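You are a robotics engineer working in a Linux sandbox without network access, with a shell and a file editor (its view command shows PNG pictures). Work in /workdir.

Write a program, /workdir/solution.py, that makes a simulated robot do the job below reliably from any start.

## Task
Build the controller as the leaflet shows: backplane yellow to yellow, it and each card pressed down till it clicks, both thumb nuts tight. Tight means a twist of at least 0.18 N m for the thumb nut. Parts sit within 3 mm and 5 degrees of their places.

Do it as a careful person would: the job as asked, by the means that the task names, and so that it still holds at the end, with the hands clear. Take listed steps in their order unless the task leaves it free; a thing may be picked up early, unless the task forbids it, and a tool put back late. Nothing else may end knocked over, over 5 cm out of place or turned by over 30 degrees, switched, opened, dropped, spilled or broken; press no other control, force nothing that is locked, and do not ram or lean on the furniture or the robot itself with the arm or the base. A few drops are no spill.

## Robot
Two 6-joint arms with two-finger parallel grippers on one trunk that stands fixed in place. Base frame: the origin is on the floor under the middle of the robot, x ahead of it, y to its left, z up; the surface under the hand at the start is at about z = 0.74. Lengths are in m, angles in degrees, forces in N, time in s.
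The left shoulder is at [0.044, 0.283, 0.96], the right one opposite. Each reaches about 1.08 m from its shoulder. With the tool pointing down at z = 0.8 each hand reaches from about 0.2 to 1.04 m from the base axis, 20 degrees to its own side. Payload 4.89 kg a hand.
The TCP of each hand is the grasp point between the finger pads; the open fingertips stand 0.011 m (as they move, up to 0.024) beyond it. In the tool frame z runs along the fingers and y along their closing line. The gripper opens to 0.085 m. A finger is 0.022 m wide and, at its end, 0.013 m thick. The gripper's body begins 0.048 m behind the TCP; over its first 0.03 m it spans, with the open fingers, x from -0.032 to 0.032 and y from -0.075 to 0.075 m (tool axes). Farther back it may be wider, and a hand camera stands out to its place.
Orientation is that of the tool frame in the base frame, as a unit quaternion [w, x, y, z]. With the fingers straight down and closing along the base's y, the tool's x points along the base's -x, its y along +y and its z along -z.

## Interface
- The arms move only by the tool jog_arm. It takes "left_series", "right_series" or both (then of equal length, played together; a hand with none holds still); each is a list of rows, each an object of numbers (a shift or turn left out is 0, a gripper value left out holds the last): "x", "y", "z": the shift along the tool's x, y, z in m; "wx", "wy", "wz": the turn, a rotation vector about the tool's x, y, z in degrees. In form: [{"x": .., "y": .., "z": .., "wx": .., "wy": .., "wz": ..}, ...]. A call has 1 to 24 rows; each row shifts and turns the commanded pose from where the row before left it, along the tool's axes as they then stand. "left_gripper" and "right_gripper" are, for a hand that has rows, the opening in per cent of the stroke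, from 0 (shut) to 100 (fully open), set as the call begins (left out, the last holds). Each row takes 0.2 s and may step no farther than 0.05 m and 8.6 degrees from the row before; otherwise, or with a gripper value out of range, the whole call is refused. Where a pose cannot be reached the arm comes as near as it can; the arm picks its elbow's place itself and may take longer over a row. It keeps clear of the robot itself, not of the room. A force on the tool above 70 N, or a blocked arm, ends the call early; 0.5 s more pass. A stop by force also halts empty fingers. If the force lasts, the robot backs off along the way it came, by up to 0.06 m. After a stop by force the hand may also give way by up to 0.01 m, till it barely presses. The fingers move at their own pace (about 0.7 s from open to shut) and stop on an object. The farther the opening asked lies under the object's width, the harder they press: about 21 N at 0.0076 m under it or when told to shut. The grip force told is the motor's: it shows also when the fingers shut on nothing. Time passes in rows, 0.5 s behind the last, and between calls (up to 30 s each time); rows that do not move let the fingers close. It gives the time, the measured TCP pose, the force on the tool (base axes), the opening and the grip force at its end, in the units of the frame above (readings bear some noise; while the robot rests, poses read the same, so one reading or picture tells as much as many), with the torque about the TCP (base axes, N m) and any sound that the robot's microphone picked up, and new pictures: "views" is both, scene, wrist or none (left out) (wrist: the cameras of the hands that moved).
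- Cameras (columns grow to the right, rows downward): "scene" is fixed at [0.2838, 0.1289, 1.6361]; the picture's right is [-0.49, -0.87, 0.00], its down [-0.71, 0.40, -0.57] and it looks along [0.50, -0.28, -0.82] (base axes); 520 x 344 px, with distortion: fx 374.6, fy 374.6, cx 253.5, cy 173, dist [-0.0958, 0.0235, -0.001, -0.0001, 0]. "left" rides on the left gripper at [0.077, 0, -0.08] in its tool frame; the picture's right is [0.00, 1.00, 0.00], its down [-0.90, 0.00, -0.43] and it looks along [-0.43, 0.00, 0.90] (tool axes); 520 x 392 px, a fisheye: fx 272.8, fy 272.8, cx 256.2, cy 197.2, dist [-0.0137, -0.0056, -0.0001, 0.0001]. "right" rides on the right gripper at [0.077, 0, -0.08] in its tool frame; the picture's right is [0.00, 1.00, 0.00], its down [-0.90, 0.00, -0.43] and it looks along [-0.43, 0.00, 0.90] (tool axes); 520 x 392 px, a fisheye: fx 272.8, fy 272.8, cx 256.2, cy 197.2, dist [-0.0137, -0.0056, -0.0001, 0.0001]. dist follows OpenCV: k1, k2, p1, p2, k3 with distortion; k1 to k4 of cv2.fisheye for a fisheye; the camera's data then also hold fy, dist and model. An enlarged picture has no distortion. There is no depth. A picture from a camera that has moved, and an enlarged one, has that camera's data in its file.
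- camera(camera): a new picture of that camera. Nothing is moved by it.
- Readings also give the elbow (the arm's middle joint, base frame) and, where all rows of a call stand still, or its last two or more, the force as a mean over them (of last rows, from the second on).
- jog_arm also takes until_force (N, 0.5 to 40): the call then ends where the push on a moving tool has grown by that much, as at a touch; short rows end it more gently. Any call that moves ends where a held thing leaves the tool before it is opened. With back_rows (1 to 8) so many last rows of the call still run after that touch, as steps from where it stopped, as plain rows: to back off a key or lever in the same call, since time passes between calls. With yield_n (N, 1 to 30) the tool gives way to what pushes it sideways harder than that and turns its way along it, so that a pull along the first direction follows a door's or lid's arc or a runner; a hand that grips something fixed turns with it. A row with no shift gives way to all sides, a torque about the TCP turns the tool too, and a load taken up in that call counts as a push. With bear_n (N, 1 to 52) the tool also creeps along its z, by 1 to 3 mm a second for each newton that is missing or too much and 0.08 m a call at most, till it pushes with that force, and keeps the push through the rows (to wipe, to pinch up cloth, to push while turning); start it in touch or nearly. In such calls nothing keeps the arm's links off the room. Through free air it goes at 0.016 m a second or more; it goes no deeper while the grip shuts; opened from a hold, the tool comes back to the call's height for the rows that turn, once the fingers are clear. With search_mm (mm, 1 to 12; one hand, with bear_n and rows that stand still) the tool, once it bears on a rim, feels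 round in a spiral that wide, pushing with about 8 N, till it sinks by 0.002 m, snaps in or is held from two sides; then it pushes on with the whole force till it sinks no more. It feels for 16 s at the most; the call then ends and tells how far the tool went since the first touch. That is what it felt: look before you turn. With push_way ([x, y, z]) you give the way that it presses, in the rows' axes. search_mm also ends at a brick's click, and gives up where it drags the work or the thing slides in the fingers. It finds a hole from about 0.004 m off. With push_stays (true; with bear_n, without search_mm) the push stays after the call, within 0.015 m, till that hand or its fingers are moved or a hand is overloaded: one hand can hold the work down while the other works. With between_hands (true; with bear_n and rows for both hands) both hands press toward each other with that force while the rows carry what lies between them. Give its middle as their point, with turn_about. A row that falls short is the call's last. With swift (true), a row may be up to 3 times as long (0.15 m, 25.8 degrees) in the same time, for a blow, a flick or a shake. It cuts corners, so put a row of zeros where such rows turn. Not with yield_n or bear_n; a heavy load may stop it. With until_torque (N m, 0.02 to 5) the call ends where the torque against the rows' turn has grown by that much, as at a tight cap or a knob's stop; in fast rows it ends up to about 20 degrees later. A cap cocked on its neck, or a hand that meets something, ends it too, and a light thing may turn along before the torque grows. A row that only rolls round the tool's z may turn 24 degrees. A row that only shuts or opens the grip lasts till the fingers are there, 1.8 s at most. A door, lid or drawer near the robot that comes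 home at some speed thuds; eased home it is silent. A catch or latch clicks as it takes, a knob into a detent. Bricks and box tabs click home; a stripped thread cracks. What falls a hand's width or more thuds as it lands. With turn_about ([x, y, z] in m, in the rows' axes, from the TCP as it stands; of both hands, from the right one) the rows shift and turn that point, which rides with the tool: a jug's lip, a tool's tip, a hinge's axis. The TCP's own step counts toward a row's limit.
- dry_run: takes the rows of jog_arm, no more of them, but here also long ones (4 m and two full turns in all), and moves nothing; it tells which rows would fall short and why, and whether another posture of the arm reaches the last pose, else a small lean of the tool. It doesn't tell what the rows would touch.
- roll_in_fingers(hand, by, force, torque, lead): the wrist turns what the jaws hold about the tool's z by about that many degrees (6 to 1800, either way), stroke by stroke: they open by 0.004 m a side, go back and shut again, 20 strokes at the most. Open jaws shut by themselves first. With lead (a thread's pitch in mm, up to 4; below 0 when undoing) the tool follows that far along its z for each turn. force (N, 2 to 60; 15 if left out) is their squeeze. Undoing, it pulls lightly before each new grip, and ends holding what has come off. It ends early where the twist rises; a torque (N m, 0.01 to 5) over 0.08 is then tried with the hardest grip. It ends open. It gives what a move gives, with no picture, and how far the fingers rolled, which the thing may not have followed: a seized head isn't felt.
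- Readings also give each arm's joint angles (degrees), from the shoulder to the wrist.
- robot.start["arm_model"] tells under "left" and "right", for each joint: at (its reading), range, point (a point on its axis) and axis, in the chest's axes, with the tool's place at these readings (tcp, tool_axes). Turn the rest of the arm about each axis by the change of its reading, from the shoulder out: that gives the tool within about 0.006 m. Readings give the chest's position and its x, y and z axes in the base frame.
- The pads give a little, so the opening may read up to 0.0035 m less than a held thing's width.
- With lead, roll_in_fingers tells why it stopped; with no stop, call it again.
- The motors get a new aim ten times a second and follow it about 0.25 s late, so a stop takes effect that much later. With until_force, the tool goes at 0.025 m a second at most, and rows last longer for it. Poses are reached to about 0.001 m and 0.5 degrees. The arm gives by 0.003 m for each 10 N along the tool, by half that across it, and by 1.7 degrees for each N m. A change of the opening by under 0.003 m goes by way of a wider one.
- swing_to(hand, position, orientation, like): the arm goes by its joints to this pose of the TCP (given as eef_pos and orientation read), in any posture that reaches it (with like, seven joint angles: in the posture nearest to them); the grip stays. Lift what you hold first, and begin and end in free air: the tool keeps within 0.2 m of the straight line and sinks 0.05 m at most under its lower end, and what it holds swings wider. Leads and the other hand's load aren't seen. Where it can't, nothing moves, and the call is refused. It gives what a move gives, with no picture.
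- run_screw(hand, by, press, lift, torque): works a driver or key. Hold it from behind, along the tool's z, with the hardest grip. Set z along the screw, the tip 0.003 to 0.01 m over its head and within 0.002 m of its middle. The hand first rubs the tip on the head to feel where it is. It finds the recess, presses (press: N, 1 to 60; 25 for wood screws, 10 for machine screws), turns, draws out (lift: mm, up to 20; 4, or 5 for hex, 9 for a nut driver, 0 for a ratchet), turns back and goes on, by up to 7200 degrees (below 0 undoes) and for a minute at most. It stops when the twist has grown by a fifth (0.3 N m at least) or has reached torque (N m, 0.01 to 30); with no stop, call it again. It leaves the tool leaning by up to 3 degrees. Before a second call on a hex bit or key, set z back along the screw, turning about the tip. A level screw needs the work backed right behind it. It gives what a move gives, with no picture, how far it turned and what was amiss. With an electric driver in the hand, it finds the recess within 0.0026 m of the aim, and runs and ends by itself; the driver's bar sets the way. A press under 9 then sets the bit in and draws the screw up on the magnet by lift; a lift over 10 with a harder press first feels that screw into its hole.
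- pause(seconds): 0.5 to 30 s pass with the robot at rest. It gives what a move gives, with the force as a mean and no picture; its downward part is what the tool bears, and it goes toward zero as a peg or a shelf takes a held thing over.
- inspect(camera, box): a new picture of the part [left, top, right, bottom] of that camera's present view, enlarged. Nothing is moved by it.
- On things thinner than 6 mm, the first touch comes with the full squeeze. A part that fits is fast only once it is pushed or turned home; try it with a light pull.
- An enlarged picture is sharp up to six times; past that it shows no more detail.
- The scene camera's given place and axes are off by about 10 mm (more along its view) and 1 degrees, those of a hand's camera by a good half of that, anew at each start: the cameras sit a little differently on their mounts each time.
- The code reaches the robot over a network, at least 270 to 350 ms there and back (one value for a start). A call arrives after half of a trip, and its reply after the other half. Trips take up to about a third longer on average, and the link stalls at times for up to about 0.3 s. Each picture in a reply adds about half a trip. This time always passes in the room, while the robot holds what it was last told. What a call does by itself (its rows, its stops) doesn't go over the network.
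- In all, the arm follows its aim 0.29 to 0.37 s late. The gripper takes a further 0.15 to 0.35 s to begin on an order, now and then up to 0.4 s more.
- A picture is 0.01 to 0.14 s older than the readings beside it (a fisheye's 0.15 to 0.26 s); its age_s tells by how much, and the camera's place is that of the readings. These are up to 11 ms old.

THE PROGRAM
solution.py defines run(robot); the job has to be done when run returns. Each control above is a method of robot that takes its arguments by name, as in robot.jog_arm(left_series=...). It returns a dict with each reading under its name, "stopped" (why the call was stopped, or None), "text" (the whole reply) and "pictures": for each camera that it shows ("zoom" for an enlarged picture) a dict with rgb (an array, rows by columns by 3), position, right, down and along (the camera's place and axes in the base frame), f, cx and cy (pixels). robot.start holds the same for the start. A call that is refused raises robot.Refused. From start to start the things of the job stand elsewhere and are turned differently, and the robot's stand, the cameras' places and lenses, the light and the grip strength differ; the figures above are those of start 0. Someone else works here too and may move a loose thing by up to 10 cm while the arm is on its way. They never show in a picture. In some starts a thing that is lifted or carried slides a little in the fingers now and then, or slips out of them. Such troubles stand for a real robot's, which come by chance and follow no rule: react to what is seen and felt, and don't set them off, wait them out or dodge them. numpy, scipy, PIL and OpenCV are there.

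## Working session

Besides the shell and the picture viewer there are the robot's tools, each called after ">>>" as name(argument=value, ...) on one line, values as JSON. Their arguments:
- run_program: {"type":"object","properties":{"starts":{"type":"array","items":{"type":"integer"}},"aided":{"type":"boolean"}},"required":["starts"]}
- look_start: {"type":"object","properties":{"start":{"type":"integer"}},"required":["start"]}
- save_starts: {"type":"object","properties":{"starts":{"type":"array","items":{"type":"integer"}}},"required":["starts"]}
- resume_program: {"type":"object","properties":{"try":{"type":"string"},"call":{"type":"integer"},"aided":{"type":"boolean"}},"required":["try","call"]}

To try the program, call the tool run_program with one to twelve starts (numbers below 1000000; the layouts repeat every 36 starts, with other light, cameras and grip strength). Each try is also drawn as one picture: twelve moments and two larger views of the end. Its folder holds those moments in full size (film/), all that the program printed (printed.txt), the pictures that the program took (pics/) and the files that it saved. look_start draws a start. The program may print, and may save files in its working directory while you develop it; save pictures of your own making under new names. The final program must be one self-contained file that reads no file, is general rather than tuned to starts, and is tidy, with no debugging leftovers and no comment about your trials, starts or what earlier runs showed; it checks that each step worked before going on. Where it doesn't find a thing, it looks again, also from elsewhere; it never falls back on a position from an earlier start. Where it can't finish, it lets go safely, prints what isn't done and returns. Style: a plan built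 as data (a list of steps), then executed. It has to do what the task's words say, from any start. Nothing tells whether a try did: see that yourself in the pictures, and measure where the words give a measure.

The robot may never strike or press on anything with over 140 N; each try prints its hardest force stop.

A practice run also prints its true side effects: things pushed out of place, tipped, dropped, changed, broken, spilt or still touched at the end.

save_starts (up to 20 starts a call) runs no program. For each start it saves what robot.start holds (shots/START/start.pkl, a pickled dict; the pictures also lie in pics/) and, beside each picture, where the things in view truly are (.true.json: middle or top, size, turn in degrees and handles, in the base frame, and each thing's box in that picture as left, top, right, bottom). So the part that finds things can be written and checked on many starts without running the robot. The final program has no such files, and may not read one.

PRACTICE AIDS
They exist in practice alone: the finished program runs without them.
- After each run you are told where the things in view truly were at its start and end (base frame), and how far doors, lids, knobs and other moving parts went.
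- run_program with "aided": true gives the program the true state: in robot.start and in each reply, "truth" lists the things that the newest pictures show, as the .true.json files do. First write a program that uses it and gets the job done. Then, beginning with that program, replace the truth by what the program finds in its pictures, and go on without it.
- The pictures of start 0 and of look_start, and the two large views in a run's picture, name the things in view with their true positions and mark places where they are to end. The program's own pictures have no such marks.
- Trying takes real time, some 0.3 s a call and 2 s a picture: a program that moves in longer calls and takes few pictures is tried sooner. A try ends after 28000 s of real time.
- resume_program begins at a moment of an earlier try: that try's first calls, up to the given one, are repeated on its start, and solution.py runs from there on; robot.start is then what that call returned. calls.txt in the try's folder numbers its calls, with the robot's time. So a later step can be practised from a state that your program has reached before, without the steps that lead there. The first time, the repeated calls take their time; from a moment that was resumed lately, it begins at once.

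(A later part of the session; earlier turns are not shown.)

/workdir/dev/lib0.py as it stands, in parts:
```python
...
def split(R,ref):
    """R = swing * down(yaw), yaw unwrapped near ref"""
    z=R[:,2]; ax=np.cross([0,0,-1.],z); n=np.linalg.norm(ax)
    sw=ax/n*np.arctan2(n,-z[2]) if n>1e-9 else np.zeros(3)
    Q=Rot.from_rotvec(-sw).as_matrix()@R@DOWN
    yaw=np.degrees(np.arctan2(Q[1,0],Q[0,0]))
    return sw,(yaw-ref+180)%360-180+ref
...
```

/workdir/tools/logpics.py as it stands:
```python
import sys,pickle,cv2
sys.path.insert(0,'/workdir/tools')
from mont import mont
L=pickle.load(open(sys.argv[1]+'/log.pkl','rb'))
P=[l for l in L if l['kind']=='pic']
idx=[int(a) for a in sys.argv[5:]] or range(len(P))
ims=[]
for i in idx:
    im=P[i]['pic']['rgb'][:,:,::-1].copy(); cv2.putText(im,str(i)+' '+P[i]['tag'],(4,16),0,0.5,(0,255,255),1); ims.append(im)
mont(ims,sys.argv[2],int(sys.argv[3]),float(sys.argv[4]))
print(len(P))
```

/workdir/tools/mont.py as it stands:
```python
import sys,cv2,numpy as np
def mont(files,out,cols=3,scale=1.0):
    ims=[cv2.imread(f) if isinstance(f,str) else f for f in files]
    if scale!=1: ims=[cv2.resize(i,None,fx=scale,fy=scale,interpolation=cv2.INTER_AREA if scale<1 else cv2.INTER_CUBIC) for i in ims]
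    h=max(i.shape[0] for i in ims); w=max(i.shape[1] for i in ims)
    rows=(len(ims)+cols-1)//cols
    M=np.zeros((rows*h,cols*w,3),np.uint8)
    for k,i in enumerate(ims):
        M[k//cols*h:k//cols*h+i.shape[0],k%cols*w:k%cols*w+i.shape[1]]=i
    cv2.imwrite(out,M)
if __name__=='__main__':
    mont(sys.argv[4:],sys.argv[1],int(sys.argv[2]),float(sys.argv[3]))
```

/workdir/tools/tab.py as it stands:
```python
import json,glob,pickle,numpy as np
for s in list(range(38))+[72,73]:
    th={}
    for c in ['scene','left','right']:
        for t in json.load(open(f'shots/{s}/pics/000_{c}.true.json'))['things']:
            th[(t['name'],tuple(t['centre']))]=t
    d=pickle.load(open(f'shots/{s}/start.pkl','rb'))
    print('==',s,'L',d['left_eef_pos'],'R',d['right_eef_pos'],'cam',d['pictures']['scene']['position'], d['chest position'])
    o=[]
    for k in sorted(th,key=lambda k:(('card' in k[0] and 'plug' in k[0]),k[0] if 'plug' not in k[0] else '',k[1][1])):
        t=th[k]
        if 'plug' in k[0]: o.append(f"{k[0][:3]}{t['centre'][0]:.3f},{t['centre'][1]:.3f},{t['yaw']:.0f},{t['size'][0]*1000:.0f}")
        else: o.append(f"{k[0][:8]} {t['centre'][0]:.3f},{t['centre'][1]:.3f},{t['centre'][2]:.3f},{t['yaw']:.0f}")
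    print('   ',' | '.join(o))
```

View /workdir/v/a.png

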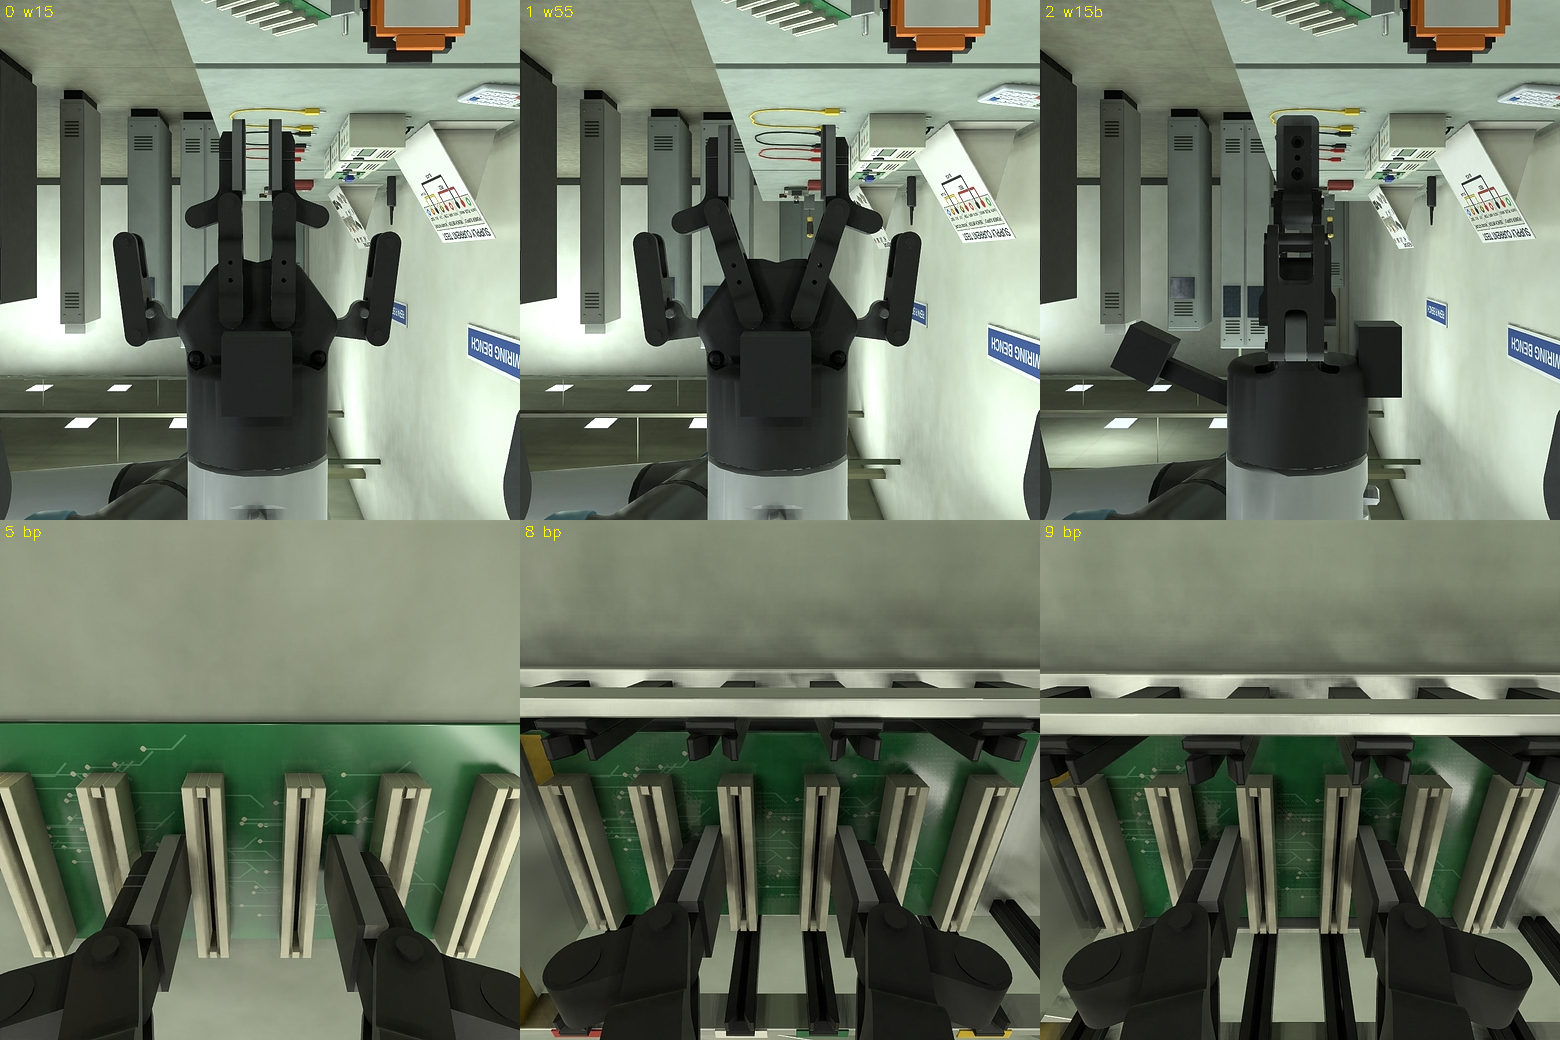

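```bash
cd /workdir; mkdir -p src
cat > src/a_geometry.py <<'E'
"""Builds the controller of the leaflet: backplane, six cards, filter, fan, bar and two thumb nuts.

Lengths are in mm and angles in degrees; poses are 4 x 4 matrices. Parts are found by fitting
their edges to the pictures of the hand cameras, which are calibrated on the cage first.
"""
import itertools
import re
from dataclasses import dataclass, field

import cv2
import numpy as np
from scipy.spatial.transform import Rotation

TABLE = 740.0
SIDES = ("right", "left")


class Trouble(Exception):
    """A step did not go as it should."""


# ---------------------------------------------------------------- poses

def pose(x=0.0, y=0.0, z=0.0, yaw=0.0):
    c, s = np.cos(np.radians(yaw)), np.sin(np.radians(yaw))
    return np.array([[c, -s, 0, x], [s, c, 0, y], [0, 0, 1, z], [0, 0, 0, 1.0]])


def turn(x=0.0, y=0.0, z=0.0):
    """The pose of a rotation vector."""
    T = np.eye(4)
    T[:3, :3] = cv2.Rodrigues(np.radians([float(x), float(y), float(z)]))[0]
    return T


def twist(v):
    """The pose of a shift and a rotation vector."""
    T = turn(*v[3:])
    T[:3, 3] = v[:3]
    return T


def untwist(T):
    return np.r_[T[:3, 3], Rotation.from_matrix(T[:3, :3]).as_rotvec(degrees=True)]


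def inv(T):
    out = np.eye(4)
    out[:3, :3] = T[:3, :3].T
    out[:3, 3] = -T[:3, :3].T @ T[:3, 3]
    return out


def apply(T, points):
    return np.asarray(points, float) @ T[:3, :3].T + T[:3, 3]


def nudged(T, v):
    """T shifted and turned about its own origin, along the base's axes."""
    out = turn(*v[3:]) @ T
    out[:3, 3] = T[:3, 3] + v[:3]
    return out


def offset(A, B):
    """The nudge that takes A to B."""
    spin = Rotation.from_matrix(B[:3, :3] @ A[:3, :3].T).as_rotvec(degrees=True)
    return np.r_[B[:3, 3] - A[:3, 3], spin]


def raised(T, height):
    return pose(z=height) @ T


def yaw_of(T):
    return np.degrees(np.arctan2(T[1, 0], T[0, 0]))


def tilt_of(T):
    return np.degrees(np.arccos(np.clip(T[2, 2], -1, 1)))


def wrap(angle):
    return (angle + 180) % 360 - 180


def norm(v):
    return float(np.linalg.norm(v))


DOWN = np.diag([-1.0, 1, -1, 1])
MOUNT = pose(77, 0, -80) @ turn(y=-25.5) @ pose(yaw=90)


E
cat > src/c_arm.py <<'E'
# ---------------------------------------------------------------- arms

SHOULDER = {"left": np.array([60.0, 420, 960]), "right": np.array([60.0, -420, 960])}
UPPER_ARM, FOREARM, WRIST_SIDE, WRIST_LINK, HAND_LENGTH = 425.0, 392.0, 134.0, 100.0, 242.0
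STROKE = 85.0


def fingertip(opening):
    """How far the fingertips stand beyond the TCP."""
    return float(np.interp(opening, [0, 15, 26, 38, 51, 68, 85], [24, 24, 23.6, 22.7, 21.1, 17, 10.7]))


@dataclass
class Posture:
    """Where the arm's links lie for a pose of the tool, with the elbow up."""
    heading: float
    spare: float
    roll: float
    joints: np.ndarray

    @property
    def possible(self):
        return self.spare > 9 and abs(self.roll) < 170


def posture(side, T):
    inward = 1 if side == "right" else -1
    wrist = T[:3, 3] - HAND_LENGTH * T[:3, 2]
    away = wrist - SHOULDER[side]
    heading = np.arctan2(away[1], away[0]) - inward * np.arcsin(min(1, WRIST_SIDE / norm(away[:2])))
    ahead = np.array([np.cos(heading), np.sin(heading), 0])
    across = np.array([-ahead[1], ahead[0], 0])
    link = np.cross(T[:3, 2], across)
    link /= norm(link)
    knuckle = wrist - WRIST_LINK * link
    end = knuckle - inward * WRIST_SIDE * across
    span = end - SHOULDER[side]
    reach = norm(span)
    along = min(UPPER_ARM, (UPPER_ARM ** 2 - FOREARM ** 2 + reach ** 2) / (2 * reach))
    elbow = SHOULDER[side] + (span * along + np.cross(span, across) * np.sqrt(UPPER_ARM ** 2 - along ** 2)) / reach
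    roll = np.degrees(np.arctan2(-link @ T[:3, 1], -link @ T[:3, 0]))
    spare = min(UPPER_ARM + FOREARM - reach, reach - 230)
    return Posture(np.degrees(heading), spare, roll, np.array([wrist, knuckle, end, elbow]))


def lean_and_yaw(side, T):
    """A tool pose as a lean from the vertical and a yaw within the wrist's range."""
    axis = np.cross([0, 0, -1.0], T[:3, 2])
    lean = axis / max(norm(axis), 1e-12) * np.degrees(np.arctan2(norm(axis), -T[2, 2]))
    yaw = yaw_of(turn(*-lean) @ T @ DOWN)
    arm = posture(side, T)
    near = arm.heading - arm.roll
    return np.r_[lean, near + wrap(yaw - near)]


def between(side, A, B, step=45.0, angle=8.0):
    """Poses from A to B that never take the wrist through the end of its range."""
    a, b = lean_and_yaw(side, A), lean_and_yaw(side, B)
    count = int(np.ceil(max(norm(B[:3, 3] - A[:3, 3]) / step, 1.04 * norm(b - a) / angle, 1e-6)))
    poses = []
    for share in np.arange(1, count + 1) / count:
        v = a + (b - a) * share
        T = turn(*v[:3]) @ pose(yaw=v[3]) @ DOWN
        T[:3, 3] = A[:3, 3] + (B[:3, 3] - A[:3, 3]) * share
        poses.append(T)
    return poses


class Arm:
    """One arm. Its moves are relative, so a Kalman filter keeps track of the commanded pose."""

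    READING = np.diag([0.75 ** 2] * 3 + [0.18 ** 2] * 3)

    def __init__(self, robot, side):
        self.robot, self.side = robot, side
        self.reply = robot.start
        self.mount = MOUNT
        self.mount_doubt = np.diag([8.0 ** 2] * 3 + [0.8 ** 2] * 3)
        self.sounds = []
        self.resync()

    def read(self, name):
        return np.array(self.reply[f"{self.side}_{name}"], float)

    @property
    def measured(self):
        w, x, y, z = self.read("orientation")
        T = pose(*self.read("eef_pos") * 1000)
        T[:3, :3] = Rotation.from_quat([x, y, z, w]).as_matrix()
        return T

    @property
    def width(self):
        return float(self.read("width")) * 1000

    @property
    def force(self):
        return self.read("ft_force")

    def resync(self):
        self.T, self.doubt, self.seen_at = self.measured, self.READING.copy(), self.measured

    def advance(self, T):
        x, y, z = np.radians(T[:3, 3] - self.T[:3, 3])
        F = np.eye(6)
        F[:3, 3:] = [[0, z, -y], [-z, 0, x], [y, -x, 0]]
        self.T, self.doubt = T, F @ self.doubt @ F.T + self.READING * 1e-3

    def correct(self):
        """Takes in the newest reading, if it is a fresh one of an unloaded arm."""
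        if norm(self.force) > 3.5 or norm(offset(self.seen_at, self.measured)) < 2.5:
            return
        self.seen_at = self.measured
        error = offset(self.T, self.measured)
        if norm(error[:3]) > 5 or norm(error[3:]) > 1.5:
            return self.resync()
        gain = self.doubt @ np.linalg.inv(self.doubt + self.READING)
        self.T, self.doubt = nudged(self.T, gain @ error), self.doubt - gain @ self.doubt

    def take(self, reply):
        self.reply = reply
        self.sounds += re.findall(r"heard: (.*)", reply["text"])
        return reply

    def jog(self, rows, opening=None, **options):
        options[f"{self.side}_series"] = rows
        if opening is not None:
            options[f"{self.side}_gripper"] = float(np.clip(opening / STROKE * 100, 0, 100))
        return self.take(self.robot.jog_arm(**options))

    def follow(self, poses, opening=None, **options):
        """Goes through the poses, one a row. Tells whether it got to the last."""
        steps = [untwist(inv(A) @ B) for A, B in zip([self.T] + poses, poses)]
        while steps:
            chunk, steps = steps[:24], steps[24:]
            rows = [dict(zip(("x", "y", "z", "wx", "wy", "wz"), map(float, np.r_[v[:3] / 1000, v[3:]])))
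                    for v in chunk]
            track = list(itertools.accumulate(map(twist, chunk), np.matmul, initial=self.T))
            reply = self.jog(rows, opening, **options)
            stop = reply["stopped"] or ""
            if "as was asked" in stop and "row's line" in stop:
                row = int(re.search(r"row (\d+)", stop).group(1))
                self.stop_between(track[max(0, row - 3)], track[row])
                return False
            if stop or "out of reach" in reply["text"]:
                self.resync()
                raise Trouble(f"the {self.side} arm was held up ({stop or 'out of reach'})")
            self.advance(track[-1])
        self.correct()
        return True

    def stop_between(self, A, B):
        way = offset(A, B)
        length = norm(way[:3])
        if length < 0.1:
            return self.resync()
        line = np.r_[way[:3] / length, 0, 0, 0]
        self.advance(nudged(A, way * (offset(A, self.measured) @ line) / length))
        self.doubt += np.outer(line, line) * 1.0

    def move(self, *targets, step=45.0, angle=8.0, rest=1, opening=None, **options):
        poses = [self.T]
        for target in targets:
            poses += between(self.side, poses[-1], target, step, angle)
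        return self.follow(poses[1:] + [poses[-1]] * rest, opening, **options)

    def feel(self, target, force, step=4.0):
        """Moves slowly toward the target. Tells whether it met something on the way."""
        return not self.move(target, step=step, angle=2.0, rest=0, until_force=force)

    def grip(self, opening):
        self.jog([{"x": 0.0}] * 2, opening)


E
cat > tools/build.py <<'E'
import sys,glob
parts=sorted(glob.glob('/workdir/src/*.py'))
extra=sys.argv[1:]
if extra: parts=[p for p in parts if not p.endswith('z_run.py')]
open('/workdir/solution.py','w').write((''.join(open(p).read() for p in parts+extra)).rstrip()+'\n')
E
cat > dev/common.py <<'E'
import pickle
LOG=[]
def save(): pickle.dump(LOG,open('log.pkl','wb'))
def Z(n,cx=256,cy=197): return [cx-n//2,cy-n//2,cx+n//2,cy+n//2]
def brief(a,tag=''):
    r=a.reply
    extra=[l[:150] for l in r['text'].split('\n') if not l.startswith(('time','left_','right_','chest','left joints','right joints','stopped in'))]
    print(tag,'t',r['time'],'cmd',a.T[:3,3].round(1),'d',offset(a.T,a.measured)[:3].round(1),'F',a.force,'T',a.read('wrist_torque'),'w',round(a.width,1),'STOP' if r['stopped'] else '',*extra)
def shot(a,box=None,tag='',cam=None):
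    cam=cam or a.side
    r=a.robot.camera(camera=cam) if box is None else a.robot.inspect(camera=cam,box=[int(b) for b in box])
    LOG.append(dict(kind='pic',side=a.side,tag=tag,T=a.T.copy(),p=a.T[:3,3]/1000,R=a.T[:3,:3].copy(),width=a.width,pic=r['pictures']['zoom' if box is not None else cam]));save()
E
cat > /tmp/e1.py <<'E'
def run(robot):
    R=Arm(robot,'right');L=Arm(robot,'left')
    C=pose(712,-150,740,119)
    R.move(raised(R.T,12),step=3,rest=2);brief(R,'up')
    R.move(raised(R.T,1.5),step=3,rest=3);brief(R,'pull')
    R.move(raised(R.T,1.5),step=3,rest=3);brief(R,'pull')
    R.move(raised(R.T,-3),step=3,rest=3);brief(R,'back')
    R.grip(43);brief(R,'open')
    R.move(raised(R.T,150))
    for name,y,slot in (('red',132,-98),('blue',234,-70)):
        card=pose(740,y,745,-90)
        G=pose(0,0,87-12+24,90)@DOWN
        R.move(raised(card@G,90),opening=26);brief(R,'over');print(posture('right',R.T).roll,posture('right',R.T).heading,R.reply['right_joint angles'],posture('right',R.T).joints[3],R.reply['right_elbow'])
        R.move(raised(card@G,20));shot(R,Z(260),'pre')
        R.feel(card@G,8);brief(R,'down')
        R.grip(0);brief(R,'shut')
        R.move(raised(card@G,50),step=15);brief(R,'lift')
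        R.move(raised(card@G,130))
        S=C@pose(slot,0,13)@G
        R.move(raised(S,120));brief(R,'over');R.move(raised(S,55));brief(R,'over');shot(R,Z(300),'held')
        for z in (48,46,44,42,40,35,25,15,10,9,8,7,6,5,4,3,2,1,0,-1,-2,-3):
            R.move(raised(S,z),step=3,rest=2);brief(R,f'z {z}')
            if R.force[2]>14:break
        R.grip(15);brief(R,'open');R.move(raised(S,40));R.grip(0)
        print('touch',R.feel(raised(S,0),4));brief(R)
        for k in range(16):
            R.move(raised(R.T,-1.5),rest=2);brief(R,'press')
            if R.force[2]>45:break
        R.move(raised(S,120));shot(R,Z(260),'done')
E
python3 tools/build.py dev/common.py /tmp/e1.py; tail -3 runs/009_start0/calls.txt
```

```text
57 109.6 s jog_arm
58 111.2 s jog_arm
59 111.5 s inspect
```

>>> resume_program(try="009_start0", call=58)

```text
start 0: the program crashed; ended at 139 s after 15 calls; force stops 0; side effects: cc card0 is still touched; picture: runs/010_start0/film.png
truly, at the start (base frame, m): card cage middle [0.712, -0.15, 0.799], turned 119.0 degrees; fan cassette middle [0.86, -0.405, 0.792], turned -90.0 degrees; air filter middle [0.86, -0.355, 0.792], turned -90.0 degrees; retaining bar middle [0.885, -0.136, 0.745], turned 103.0 degrees; backplane middle [0.705, -0.486, 0.746], turned -53.0 degrees; red plug-in card middle [0.74, 0.129, 0.788], turned -90.0 degrees; blue plug-in card middle [0.74, 0.234, 0.788], turned -90.0 degrees; white plug-in card middle [0.74, 0.064, 0.788], turned -90.0 degrees; green plug-in card middle [0.74, 0.2, 0.788], turned -90.0 degrees; green plug-in card middle [0.74, 0.098, 0.788], turned -90.0 degrees; yellow plug-in card middle [0.74, 0.164, 0.788], turned -90.0 degrees; thumb nut middle [0.907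, 0.066, 0.747], turned 131.0 degrees; thumb nut middle [0.994, 0.095, 0.747], turned -70.0 degrees
truly, at the end (base frame, m): card cage middle [0.713, -0.151, 0.799], turned 119.0 degrees; fan cassette middle [0.86, -0.405, 0.792], turned -90.0 degrees; air filter middle [0.86, -0.355, 0.792], turned -90.0 degrees; retaining bar middle [0.885, -0.136, 0.745], turned 103.0 degrees; backplane middle [0.727, -0.175, 0.757], turned 119.0 degrees; red plug-in card middle [0.757, -0.187, 0.915], turned 93.0 degrees; blue plug-in card middle [0.74, 0.234, 0.788], turned -90.0 degrees; white plug-in card middle [0.74, 0.064, 0.788], turned -90.0 degrees; green plug-in card middle [0.74, 0.2, 0.788], turned -90.0 degrees; green plug-in card middle [0.74, 0.098, 0.788], turned -90.0 degrees; yellow plug-in card middle [0.74, 0.164, 0.788], turned -90.0 degrees; thumb nut middle [0.907, 0.066, 0.747], turned 131.0 degrees; thumb nut middle [0.994, 0.095, 0.747], turned -70.0 degrees; leaflet middle [1.1, -0.251, 0.873], turned -74.0 degrees
up t 110.5 cmd [ 728.4 -172.9  788.2] d [  0.   0. -12.] F [-4.2  0.5  0.7] T [ 0.3   0.04 -0.01] w 38.4 
pull t 112.3 cmd [ 728.4 -172.9  789.7] d [  0.1  -0.1 -13.5] F [-3.5  1.3 -3.7] T [0.06 0.03 0.01] w 38.4 
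pull t 114.1 cmd [ 728.4 -172.9  791.2] d [  0.6  -1.1 -15.6] F [-0.4 -0.4 -8.8] T [-0.04 -0.04  0.1 ] w 38.4 
back t 115.8 cmd [ 728.4 -172.9  788.2] d [  0.6  -1.  -12.6] F [ 1.9 -0.6 -2.5] T [-0.2  -0.02  0.07] w 38.4 
open t 117.5 cmd [ 728.4 -172.9  788.2] d [  0.6  -1.  -12.6] F [0.1 0.5 0.7] T [ 0.   -0.04  0.02] w 42.9 
over t 122.0 cmd [742.6 132.  933.8] d [1.7 0.1 0.1] F [ 0.6  0.5 -0.2] T [-0.02 -0.01  0.01] w 26.0 
-30.364914344247424 30.211531345674256 [30.2, 62.4, 0.0, 24.9, 87.4, 90.1, 30.1] [ 384.67582552 -230.94666792 1158.66918723] [0.3819, -0.2236, 1.1558]
down t 126.3 cmd [740.2 132.1 844.3] d [0.7 0.3 0.8] F [ 0.2  0.2 -0.5] T [-0.01  0.01 -0.03] w 26.0 
shut t 128.1 cmd [740.2 132.1 844.3] d [0.7 0.2 0.9] F [ 0.2 -0.1  0.7] T [0.03 0.03 0.01] w 12.2 
lift t 130.0 cmd [739.9 132.2 894.1] d [-0.   1.   0.5] F [-0.3 -0.2  0.3] T [-0.01  0.    0.02] w 12.2 
Traceback (most recent call last):
  File "solution.py", line 300, in run
    R.move(raised(S,120));brief(R,'over');R.move(raised(S,55));brief(R,'over');shot(R,Z(300),'held')
    ~~~~~~^^^^^^^^^^^^^^^
  File "solution.py", line 259, in move
    return self.follow(poses[1:] + [poses[-1]] * rest, opening, **options)
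           ~~~~~~~~~~~^^^^^^^^^^^^^^^^^^^^^^^^^^^^^^^^^^^^^^^^^^^^^^^^^^^^
  File "solution.py", line 241, in follow
    raise Trouble(f"the {self.side} arm was held up ({stop or 'out of reach'})")
<run_path>.Trouble: the right arm was held up (out of reach)
```

```bash
cd /workdir; sed -i "s/G=pose(0,0,87-12+24,90)@DOWN/G=pose(0,0,87-12+24,-90)@DOWN/; s/for name,y,slot in ((.red.,132,-98),(.blue.,234,-70))/for name,y,slot in (('red',132,-98),)/; s/    R.move(raised(R.T,150))/    R.move(raised(R.T,100));R.move(raised(R.T,50))/" /tmp/e1.py; python3 tools/build.py dev/common.py /tmp/e1.py
```

```text
(no output)
```

>>> resume_program(try="009_start0", call=58)

```text
start 0: the program crashed; ended at 127 s after 8 calls; force stops 0; side effects: none; picture: runs/011_start0/film.png
truly, at the start (base frame, m): card cage middle [0.712, -0.15, 0.799], turned 119.0 degrees; fan cassette middle [0.86, -0.405, 0.792], turned -90.0 degrees; air filter middle [0.86, -0.355, 0.792], turned -90.0 degrees; retaining bar middle [0.885, -0.136, 0.745], turned 103.0 degrees; backplane middle [0.705, -0.486, 0.746], turned -53.0 degrees; red plug-in card middle [0.74, 0.129, 0.788], turned -90.0 degrees; blue plug-in card middle [0.74, 0.234, 0.788], turned -90.0 degrees; white plug-in card middle [0.74, 0.064, 0.788], turned -90.0 degrees; green plug-in card middle [0.74, 0.2, 0.788], turned -90.0 degrees; green plug-in card middle [0.74, 0.098, 0.788], turned -90.0 degrees; yellow plug-in card middle [0.74, 0.164, 0.788], turned -90.0 degrees; thumb nut middle [0.907, 0.066, 0.747], turned 131.0 degrees; thumb nut middle [0.994, 0.095, 0.747], turned -70.0 degrees
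truly, at the end (base frame, m): card cage middle [0.713, -0.151, 0.799], turned 119.0 degrees; fan cassette middle [0.86, -0.405, 0.792], turned -90.0 degrees; air filter middle [0.86, -0.355, 0.792], turned -90.0 degrees; retaining bar middle [0.885, -0.136, 0.745], turned 103.0 degrees; backplane middle [0.727, -0.175, 0.757], turned 119.0 degrees; red plug-in card middle [0.74, 0.129, 0.788], turned -90.0 degrees; blue plug-in card middle [0.74, 0.234, 0.788], turned -90.0 degrees; white plug-in card middle [0.74, 0.064, 0.788], turned -90.0 degrees; green plug-in card middle [0.74, 0.2, 0.788], turned -90.0 degrees; green plug-in card middle [0.74, 0.098, 0.788], turned -90.0 degrees; yellow plug-in card middle [0.74, 0.164, 0.788], turned -90.0 degrees; thumb nut middle [0.907, 0.066, 0.747], turned 131.0 degrees; thumb nut middle [0.994, 0.095, 0.747], turned -70.0 degrees
up t 110.5 cmd [ 728.4 -172.9  788.2] d [  0.   0. -12.] F [-3.3  0.4  0.2] T [ 0.11 -0.04  0.01] w 38.4 
pull t 112.3 cmd [ 728.4 -172.9  789.7] d [  0.    0.  -13.5] F [-2.4  1.7 -4.3] T [ 0.03 -0.08  0.  ] w 38.4 
pull t 114.1 cmd [ 728.4 -172.9  791.2] d [ -0.4  -1.  -14.4] F [ 0.2  0.7 -9.7] T [-0.17 -0.08  0.  ] w 38.4 
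back t 115.8 cmd [ 728.4 -172.9  788.2] d [ -0.3  -1.1 -11.5] F [ 0.8 -0.3 -1.4] T [-0.32 -0.12  0.08] w 38.4 
open t 117.5 cmd [ 728.4 -172.9  788.2] d [ -0.3  -1.  -11.4] F [ 0.1 -0.6  1. ] T [0.01 0.   0.  ] w 42.5 
Traceback (most recent call last):
  File "solution.py", line 293, in run
    R.move(raised(card@G,90),opening=26);brief(R,'over');print(posture('right',R.T).roll,posture('right',R.T).heading,R.reply['right_joint angles'],posture('right',R.T).joints[3],R.reply['right_elbow'])
    ~~~~~~^^^^^^^^^^^^^^^^^^^^^^^^^^^^^^
  File "solution.py", line 259, in move
    return self.follow(poses[1:] + [poses[-1]] * rest, opening, **options)
           ~~~~~~~~~~~^^^^^^^^^^^^^^^^^^^^^^^^^^^^^^^^^^^^^^^^^^^^^^^^^^^^
  File "solution.py", line 241, in follow
    raise Trouble(f"the {self.side} arm was held up ({stop or 'out of reach'})")
<run_path>.Trouble: the right arm was held up (out of reach)
```

```bash
cd /workdir; sed -i "s/near = arm.heading - arm.roll/near = arm.heading + arm.roll/" src/c_arm.py; python3 tools/build.py dev/common.py /tmp/e1.py; python3 -c "
exec(open('solution.py').read())
for s in SIDES:
  for y in (0,90,180,-150): print(s,y,lean_and_yaw(s,pose(740,132,900,y)@DOWN).round(1),round(posture(s,pose(740,132,900,y)@DOWN).roll))
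print(MOUNT.round(3))
"
```

```text
right 0 [0. 0. 0. 0.] -30
right 90 [ 0.  0.  0. 90.] 60
right 180 [  0.   0.   0. 180.] 150
right -150 [  0.   0.   0. 210.] 180
left 0 [0. 0. 0. 0.] 12
left 90 [ 0.  0.  0. 90.] 102
left 180 [   0.    0.    0. -180.] -168
left -150 [   0.    0.    0. -150.] -138
[[  0.     -0.903  -0.431  77.   ]
 [  1.      0.      0.      0.   ]
 [  0.     -0.431   0.903 -80.   ]
 [  0.      0.      0.      1.   ]]
```

>>> resume_program(try="009_start0", call=58)

```text
start 0: the program ran to its end; ended at 215 s after 61 calls; force stops 0; side effects: none; picture: runs/012_start0/film.png
truly, at the start (base frame, m): card cage middle [0.712, -0.15, 0.799], turned 119.0 degrees; fan cassette middle [0.86, -0.405, 0.792], turned -90.0 degrees; air filter middle [0.86, -0.355, 0.792], turned -90.0 degrees; retaining bar middle [0.885, -0.136, 0.745], turned 103.0 degrees; backplane middle [0.705, -0.486, 0.746], turned -53.0 degrees; red plug-in card middle [0.74, 0.129, 0.788], turned -90.0 degrees; blue plug-in card middle [0.74, 0.234, 0.788], turned -90.0 degrees; white plug-in card middle [0.74, 0.064, 0.788], turned -90.0 degrees; green plug-in card middle [0.74, 0.2, 0.788], turned -90.0 degrees; green plug-in card middle [0.74, 0.098, 0.788], turned -90.0 degrees; yellow plug-in card middle [0.74, 0.164, 0.788], turned -90.0 degrees; thumb nut middle [0.907, 0.066, 0.747], turned 131.0 degrees; thumb nut middle [0.994, 0.095, 0.747], turned -70.0 degrees
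truly, at the end (base frame, m): card cage middle [0.713, -0.151, 0.799], turned 119.0 degrees; fan cassette middle [0.86, -0.405, 0.792], turned -90.0 degrees; air filter middle [0.86, -0.355, 0.792], turned -90.0 degrees; retaining bar middle [0.885, -0.136, 0.745], turned 103.0 degrees; backplane middle [0.727, -0.175, 0.757], turned 119.0 degrees; red plug-in card middle [0.759, -0.234, 0.799], turned 119.0 degrees; blue plug-in card middle [0.74, 0.234, 0.788], turned -90.0 degrees; white plug-in card middle [0.74, 0.064, 0.788], turned -90.0 degrees; green plug-in card middle [0.74, 0.2, 0.788], turned -90.0 degrees; green plug-in card middle [0.74, 0.098, 0.788], turned -90.0 degrees; yellow plug-in card middle [0.74, 0.164, 0.788], turned -90.0 degrees; thumb nut middle [0.907, 0.066, 0.747], turned 131.0 degrees; thumb nut middle [0.994, 0.095, 0.747], turned -70.0 degrees; leaflet middle [1.1, -0.251, 0.873], turned -74.0 degrees
 [ 759.5 -235.7  853. ] d [-0.4 -0.1  0.6] F [ 2.1 -0.9  1.9] T [-0.07 -0.11  0.05] w 12.2 
z 0 t 174.4 cmd [ 759.5 -235.7  852. ] d [ 0.9 -0.5  1.3] F [ 2.7 -2.6  1.8] T [-0.02  0.03  0.01] w 12.2  heard: snap
z -1 t 175.9 cmd [ 759.5 -235.7  851. ] d [ 0.9 -0.5  2.3] F [ 3.2 -2.3  4.7] T [-0.08  0.03  0.05] w 12.2 
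z -2 t 177.4 cmd [ 759.5 -235.7  850. ] d [ 0.9 -0.5  3.3] F [ 1.5 -1.6  6.6] T [-0.09  0.06  0.04] w 12.2 
z -3 t 179.1 cmd [ 759.5 -235.7  849. ] d [ 1.  -0.6  4.3] F [ 1.5 -2.8  8.1] T [-0.08  0.05  0.02] w 12.2 
open t 181.8 cmd [ 759.5 -235.7  849. ] d [ 1.1 -0.7  4.2] F [-0.3 -0.2 -0.7] T [-0.02  0.03  0.05] w 15.3 
touch True
 t 187.5 cmd [ 759.5 -235.7  865.6] d [-0.8  0.2 -0. ] F [-0.8 -0.7  1.6] T [ 0.02 -0.01 -0.02] w 0.0 STOP
press t 189.1 cmd [ 759.4 -235.7  865.1] d [-0.8  0.2  0.5] F [-0.3 -0.6  2.2] T [-0.02  0.   -0.02] w 0.0 
press t 190.6 cmd [ 759.4 -235.7  863.6] d [-0.9  0.3  1.9] F [ 2.  -0.7  5.7] T [-0.05  0.    0.03] w 0.0 
press t 192.2 cmd [ 759.4 -235.7  862.1] d [-0.7  0.3  3.4] F [-1.2 -0.7  9.1] T [-0.1   0.02  0.02] w 0.0 
press t 193.8 cmd [ 759.4 -235.7  860.6] d [-0.6  0.3  4.7] F [-2.  -0.6 13.5] T [-0.1   0.09  0.05] w 0.0  heard: pop
press t 195.3 cmd [ 759.4 -235.7  859.1] d [-0.6  0.4  6.2] F [ 0.  -1.2 13.9] T [-0.11  0.05  0.02] w 0.0 
press t 196.9 cmd [ 759.4 -235.7  857.6] d [-0.5  0.5  7.6] F [-0.7 -1.7 17.4] T [-0.14  0.06  0.02] w 0.0 
press t 198.4 cmd [ 759.4 -235.7  856.1] d [-0.5  0.5  9.1] F [-1.2 -1.2 20.5] T [-0.19  0.03  0.05] w 0.0 
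press t 200.0 cmd [ 759.4 -235.7  854.6] d [-0.4  0.6 10.5] F [-1.9 -0.9 24.1] T [-0.16  0.08 -0.01] w 0.0 
press t 201.5 cmd [ 759.4 -235.7  853.1] d [-0.4  0.5 12. ] F [-1.2  0.6 25.8] T [-0.16  0.08 -0.02] w 0.0 
press t 203.1 cmd [ 759.4 -235.7  851.6] d [ 0.7 -0.1 15.1] F [-3.2 -1.1 28.5] T [-0.18  0.11  0.02] w 0.0 
press t 204.6 cmd [ 759.4 -235.7  850.1] d [ 0.6 -0.2 16.6] F [-3.1 -0.3 31.2] T [-0.23  0.06 -0.03] w 0.0 
press t 206.2 cmd [ 759.4 -235.7  848.6] d [ 0.7 -0.3 18.1] F [-3.  -0.8 33.4] T [-0.23  0.13  0.01] w 0.0 
press t 207.7 cmd [ 759.4 -235.7  847.1] d [ 0.8 -0.3 19.5] F [-4.   0.  37.8] T [-0.26  0.13 -0.04] w 0.0 
press t 209.3 cmd [ 759.4 -235.7  845.6] d [ 0.9 -0.3 21. ] F [-6.5 -1.5 40.2] T [-0.26  0.18  0.02] w 0.0 
press t 210.8 cmd [ 759.4 -235.7  844.1] d [ 1.  -0.3 22.5] F [-7.  -1.4 43.3] T [-0.29  0.22 -0.03] w 0.0 
press t 212.4 cmd [ 759.4 -235.7  842.6] d [ 1.  -0.3 23.9] F [-9.2 -1.9 45.5] T [-0.32  0.19 -0.01] w 0.0
```

```bash
cd /workdir; sed -n 6,34p runs/012_start0/printed.txt | cut -c1-140; python3 tools/logpics.py runs/012_start0 v/a.png 3 1
```

```text
over t 125.9 cmd [740.3 132.  934. ] d [ 0.4 -0.2  0.5] F [ 0.2 -0.5 -0.1] T [0.03 0.02 0.01] w 26.0 
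149.73637112394516 30.25853258726223 [30.3, 62.1, 0.0, 25.3, 87.1, 90.2, -149.8] [ 383.41800284 -231.32364512 1161.0647372 ] [0.3782, -0.225
down t 130.2 cmd [739.9 132.1 843.9] d [-0.5  0.2 -0.6] F [ 0.3 -0.1  0.6] T [-0.03  0.01 -0.02] w 26.0 
shut t 132.1 cmd [739.9 132.1 843.9] d [-0.6  0.3 -0.5] F [-0.7 -0.3  0.6] T [ 0.04 -0.01  0.  ] w 12.2 
lift t 134.0 cmd [739.9 131.9 893.9] d [-0.5 -0.5 -0.7] F [-1.1  0.1 -1. ] T [-0.01 -0.02 -0.03] w 12.2 
over t 140.8 cmd [ 759.9 -235.4  972.1] d [ 1.   1.9 -0.1] F [ 0.1 -0.2 -1.1] T [ 0.02  0.01 -0.02] w 12.2 
over t 142.3 cmd [ 759.6 -235.7  907.2] d [-0.3 -0.1  0.4] F [-0.3  0.3 -0.3] T [0.01 0.04 0.03] w 12.2 
z 48 t 144.8 cmd [ 759.4 -235.7  900. ] d [-0.3  0.6 -0.2] F [ 0.8 -0.3 -1.5] T [-0.01 -0.01 -0.02] w 12.2 
z 46 t 146.3 cmd [ 759.5 -235.7  898. ] d [-0.5  0.7  0. ] F [-0.1  0.2 -0.8] T [-0.01  0.02 -0.03] w 12.2 
z 44 t 147.9 cmd [ 759.6 -235.8  896.1] d [ 0.9 -0.4  0.2] F [0.6 0.2 0.6] T [0.   0.   0.01] w 12.2 
z 42 t 149.4 cmd [ 759.5 -235.6  893.9] d [-0.1  1.  -0.9] F [-0.9  0.5 -0.7] T [ 0.01 -0.03  0.04] w 12.2 
z 40 t 151.0 cmd [ 759.5 -235.7  892. ] d [-0.7  0.2 -1.1] F [ 0.4  0.8 -1.6] T [-0.01  0.   -0.02] w 12.2 
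z 35 t 152.7 cmd [ 759.6 -235.8  887.1] d [ 0.9 -0.3  0.1] F [ 0.6 -0.3 -0.3] T [-0.05  0.02  0.02] w 12.2 
z 25 t 154.9 cmd [ 759.5 -235.7  876.9] d [-0.3  0.4 -0.9] F [ 1.6 -1.2 -1.1] T [-0.07 -0.11  0.03] w 12.2 
z 15 t 157.1 cmd [ 759.5 -235.6  867.1] d [-0.4  0.8  0.9] F [ 2.2 -0.8  0.9] T [-0.11 -0.11  0.08] w 12.2 
z 10 t 158.9 cmd [ 759.5 -235.7  862. ] d [0.2 1.  0.8] F [ 4.  -2.1  2.3] T [-0.13 -0.16  0.01] w 12.2 
z 9 t 160.5 cmd [ 759.5 -235.7  861. ] d [1.  0.7 1.1] F [ 3.3 -1.2  1.9] T [-0.12 -0.14  0.05] w 12.2 
z 8 t 162.0 cmd [ 759.5 -235.7  860. ] d [-0.   0.7  0.7] F [ 2.  -1.4  1.6] T [-0.07 -0.13  0.06] w 12.2 
z 7 t 163.5 cmd [ 759.5 -235.7  859. ] d [-0.1  0.4 -0.5] F [ 3.  -1.9  1.6] T [-0.1  -0.12  0.03] w 12.2 
z 6 t 165.1 cmd [ 759.5 -235.7  858. ] d [-0.1  0.4  0.4] F [ 2.  -1.4  1.2] T [-0.1  -0.13  0.08] w 12.2 
z 5 t 166.6 cmd [ 759.5 -235.6  856.9] d [-0.4  1.  -0.5] F [ 1.8 -1.5 -0.2] T [-0.03 -0.05  0.03] w 12.2 
z 4 t 168.2 cmd [ 759.5 -235.7  856. ] d [-0.4  1.   0.4] F [ 0.9 -0.1  0. ] T [-0.06 -0.08  0.01] w 12.2 
z 3 t 169.7 cmd [ 759.5 -235.7  854.9] d [-0.2 -0.3 -1.1] F [ 0.8 -0.6 -0.3] T [0.02 0.   0.03] w 12.2 
z 2 t 171.2 cmd [ 759.5 -235.7  854. ] d [-0.1 -0.3 -0.2] F [ 0.3 -1.6 -0.3] T [-0.03 -0.03  0.03] w 12.2 
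z 1 t 172.8 cmd [ 759.5 -235.7  853. ] d [-0.4 -0.1  0.6] F [ 2.1 -0.9  1.9] T [-0.07 -0.11  0.05] w 12.2 
z 0 t 174.4 cmd [ 759.5 -235.7  852. ] d [ 0.9 -0.5  1.3] F [ 2.7 -2.6  1.8] T [-0.02  0.03  0.01] w 12.2  heard: snap
z -1 t 175.9 cmd [ 759.5 -235.7  851. ] d [ 0.9 -0.5  2.3] F [ 3.2 -2.3  4.7] T [-0.08  0.03  0.05] w 12.2 
z -2 t 177.4 cmd [ 759.5 -235.7  850. ] d [ 0.9 -0.5  3.3] F [ 1.5 -1.6  6.6] T [-0.09  0.06  0.04] w 12.2 
z -3 t 179.1 cmd [ 759.5 -235.7  849. ] d [ 1.  -0.6  4.3] F [ 1.5 -2.8  8.1] T [-0.08  0.05  0.02] w 12.2 
3
```

View /workdir/v/a.png

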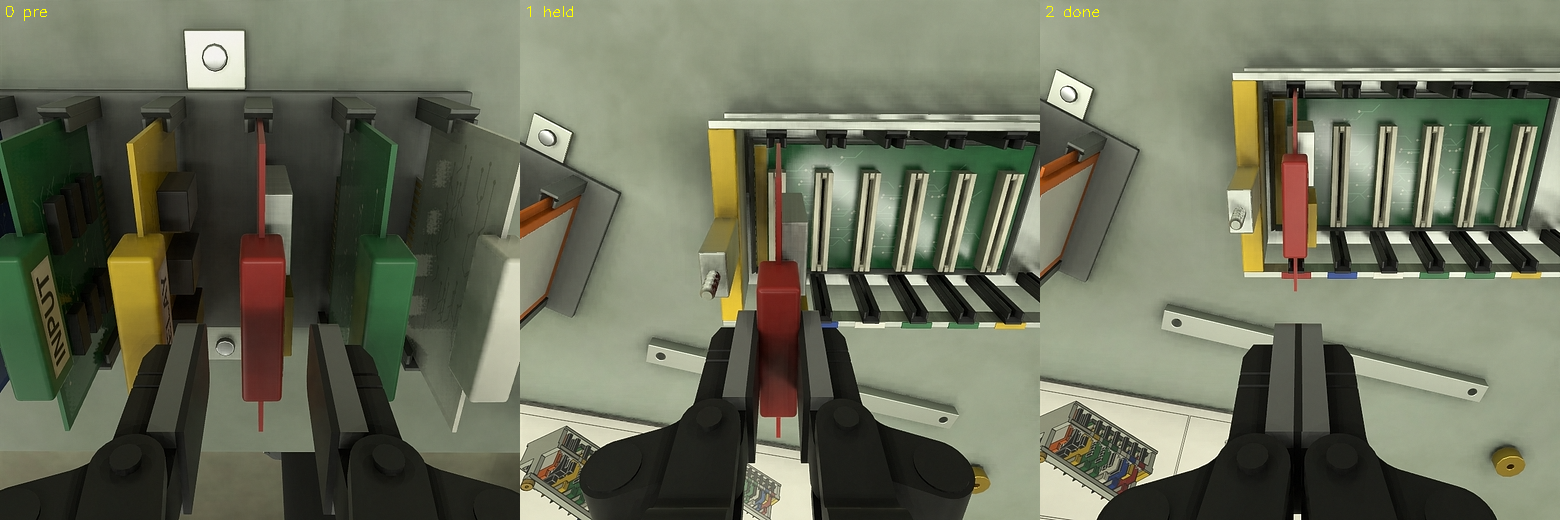

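```bash
cd /workdir; sed -n '58,62p;90,104p' runs/012_start0/calls.txt | tr '\n' ';'; tail -2 runs/012_start0/calls.txt; cat > /tmp/e2.py <<'E'
def run(robot):
    R=Arm(robot,'right')
    C=pose(713,-151,740,119);G=pose(0,0,87-12+24,-90)@DOWN
    S=C@pose(-98,0,14.5)@G
    R.move(raised(S,60),opening=15);R.move(raised(S,30));R.move(raised(S,4),step=10)
    R.grip(0);brief(R,'shut')
    for k in range(10):
        R.move(raised(R.T,1),rest=3);brief(R,'pull')
    shot(R,Z(300))
E
python3 tools/build.py dev/common.py /tmp/e2.py
```

```text
58 108.4 s jog_arm;59 110.5 s jog_arm;60 112.3 s jog_arm;61 114.1 s jog_arm;62 115.8 s jog_arm;90 168.2 s jog_arm;91 169.7 s jog_arm;92 171.2 s jog_arm;93 172.8 s jog_arm;94 174.4 s jog_arm;95 175.9 s jog_arm;96 177.4 s jog_arm;97 179.1 s jog_arm;98 181.8 s jog_arm;99 183.2 s jog_arm;100 184.9 s jog_arm;101 187.5 s jog_arm;102 189.1 s jog_arm;103 190.6 s jog_arm;104 192.2 s jog_arm;118 214.2 s jog_arm
119 214.5 s inspect
```

>>> resume_program(try="012_start0", call=118)

```text
start 0: the program ran to its end; ended at 236 s after 15 calls; force stops 0; side effects: cc card0 is still touched; picture: runs/013_start0/film.png
truly, at the start (base frame, m): card cage middle [0.712, -0.15, 0.799], turned 119.0 degrees; fan cassette middle [0.86, -0.405, 0.792], turned -90.0 degrees; air filter middle [0.86, -0.355, 0.792], turned -90.0 degrees; retaining bar middle [0.885, -0.136, 0.745], turned 103.0 degrees; backplane middle [0.705, -0.486, 0.746], turned -53.0 degrees; red plug-in card middle [0.74, 0.129, 0.788], turned -90.0 degrees; blue plug-in card middle [0.74, 0.234, 0.788], turned -90.0 degrees; white plug-in card middle [0.74, 0.064, 0.788], turned -90.0 degrees; green plug-in card middle [0.74, 0.2, 0.788], turned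 -90.0 degrees; green plug-in card middle [0.74, 0.098, 0.788], turned -90.0 degrees; yellow plug-in card middle [0.74, 0.164, 0.788], turned -90.0 degrees; thumb nut middle [0.907, 0.066, 0.747], turned 131.0 degrees; thumb nut middle [0.994, 0.095, 0.747], turned -70.0 degrees
truly, at the end (base frame, m): card cage middle [0.713, -0.151, 0.799], turned 119.0 degrees; fan cassette middle [0.86, -0.405, 0.792], turned -90.0 degrees; air filter middle [0.86, -0.355, 0.792], turned -90.0 degrees; retaining bar middle [0.885, -0.136, 0.745], turned 103.0 degrees; backplane middle [0.727, -0.175, 0.766], turned 119.0 degrees; red plug-in card middle [0.759, -0.233, 0.808], turned 119.0 degrees; blue plug-in card middle [0.74, 0.234, 0.788], turned -90.0 degrees; white plug-in card middle [0.74, 0.064, 0.788], turned -90.0 degrees; green plug-in card middle [0.74, 0.2, 0.788], turned -90.0 degrees; green plug-in card middle [0.74, 0.098, 0.788], turned -90.0 degrees; yellow plug-in card middle [0.74, 0.164, 0.788], turned -90.0 degrees; thumb nut middle [0.907, 0.066, 0.747], turned 131.0 degrees; thumb nut middle [0.994, 0.095, 0.747], turned -70.0 degrees; leaflet middle [1.1, -0.251, 0.873], turned -74.0 degrees
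shut t 218.3 cmd [ 759.9 -236.8  857.4] d [-1.3 -0.3 -0. ] F [-0.5  0.8  0.6] T [ 0.01 -0.01  0.03] w 11.7 
pull t 220.0 cmd [ 759.9 -236.8  858.4] d [ 0.1  0.1 -0.6] F [ 0.3 -0.6 -1. ] T [-0.06 -0.01 -0.04] w 11.7 
pull t 221.8 cmd [ 759.7 -236.9  859.5] d [-0.8 -0.4  0.2] F [-0.9 -0.6 -0.1] T [-0.06 -0.03  0.01] w 11.7 
pull t 223.5 cmd [ 759.7 -236.9  860.5] d [-0.6  0.3 -0.2] F [ 0.   0.1 -0.8] T [-0.07  0.    0.  ] w 11.7 
pull t 225.3 cmd [ 759.7 -236.9  861.5] d [ 0.4 -0.1 -0.1] F [ 0.   0.4 -1.8] T [-0.05  0.    0.02] w 11.7 
pull t 227.0 cmd [ 759.8 -236.9  862.4] d [ 0.5 -0.1 -0.4] F [ 0.3 -0.2 -1.1] T [-0.04 -0.05 -0.03] w 11.7 
pull t 228.8 cmd [ 759.8 -236.9  863.4] d [ 0.7  0.2 -0.9] F [0.8 0.4 0.2] T [-0.08  0.01  0.02] w 11.7 
pull t 230.5 cmd [ 759.8 -236.9  864.4] d [-0.2 -1.1 -0.8] F [-1.3  0.2 -2. ] T [-0.05 -0.03  0.04] w 11.7 
pull t 232.3 cmd [ 759.6 -236.9  865.4] d [-1.   0.2  0.2] F [-0.2  0.2 -0.7] T [-0.06 -0.02  0.01] w 11.7 
pull t 234.0 cmd [ 759.6 -236.9  866.4] d [-0.   0.5 -1.1] F [-0.2  0.2 -1. ] T [-0.07 -0.06  0.01] w 11.7 
pull t 235.8 cmd [ 759.6 -236.7  867.5] d [-0.2  1.   0.3] F [ 0.4  0.1 -1.1] T [-0.04 -0.04  0.02] w 11.7
```

```bash
cd /workdir
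cat > /tmp/e2.py <<'E'
def run(robot):
    R=Arm(robot,'right')
    R.move(raised(R.T,-8),step=2)
    for k in range(14):
        R.move(raised(R.T,-.7),rest=2);brief(R,'push')
        if R.force[2]>15:break
E
python3 tools/build.py dev/common.py /tmp/e2.py; tail -2 runs/013_start0/calls.txt
```

```text
132 235.8 s jog_arm
133 236.1 s inspect
```

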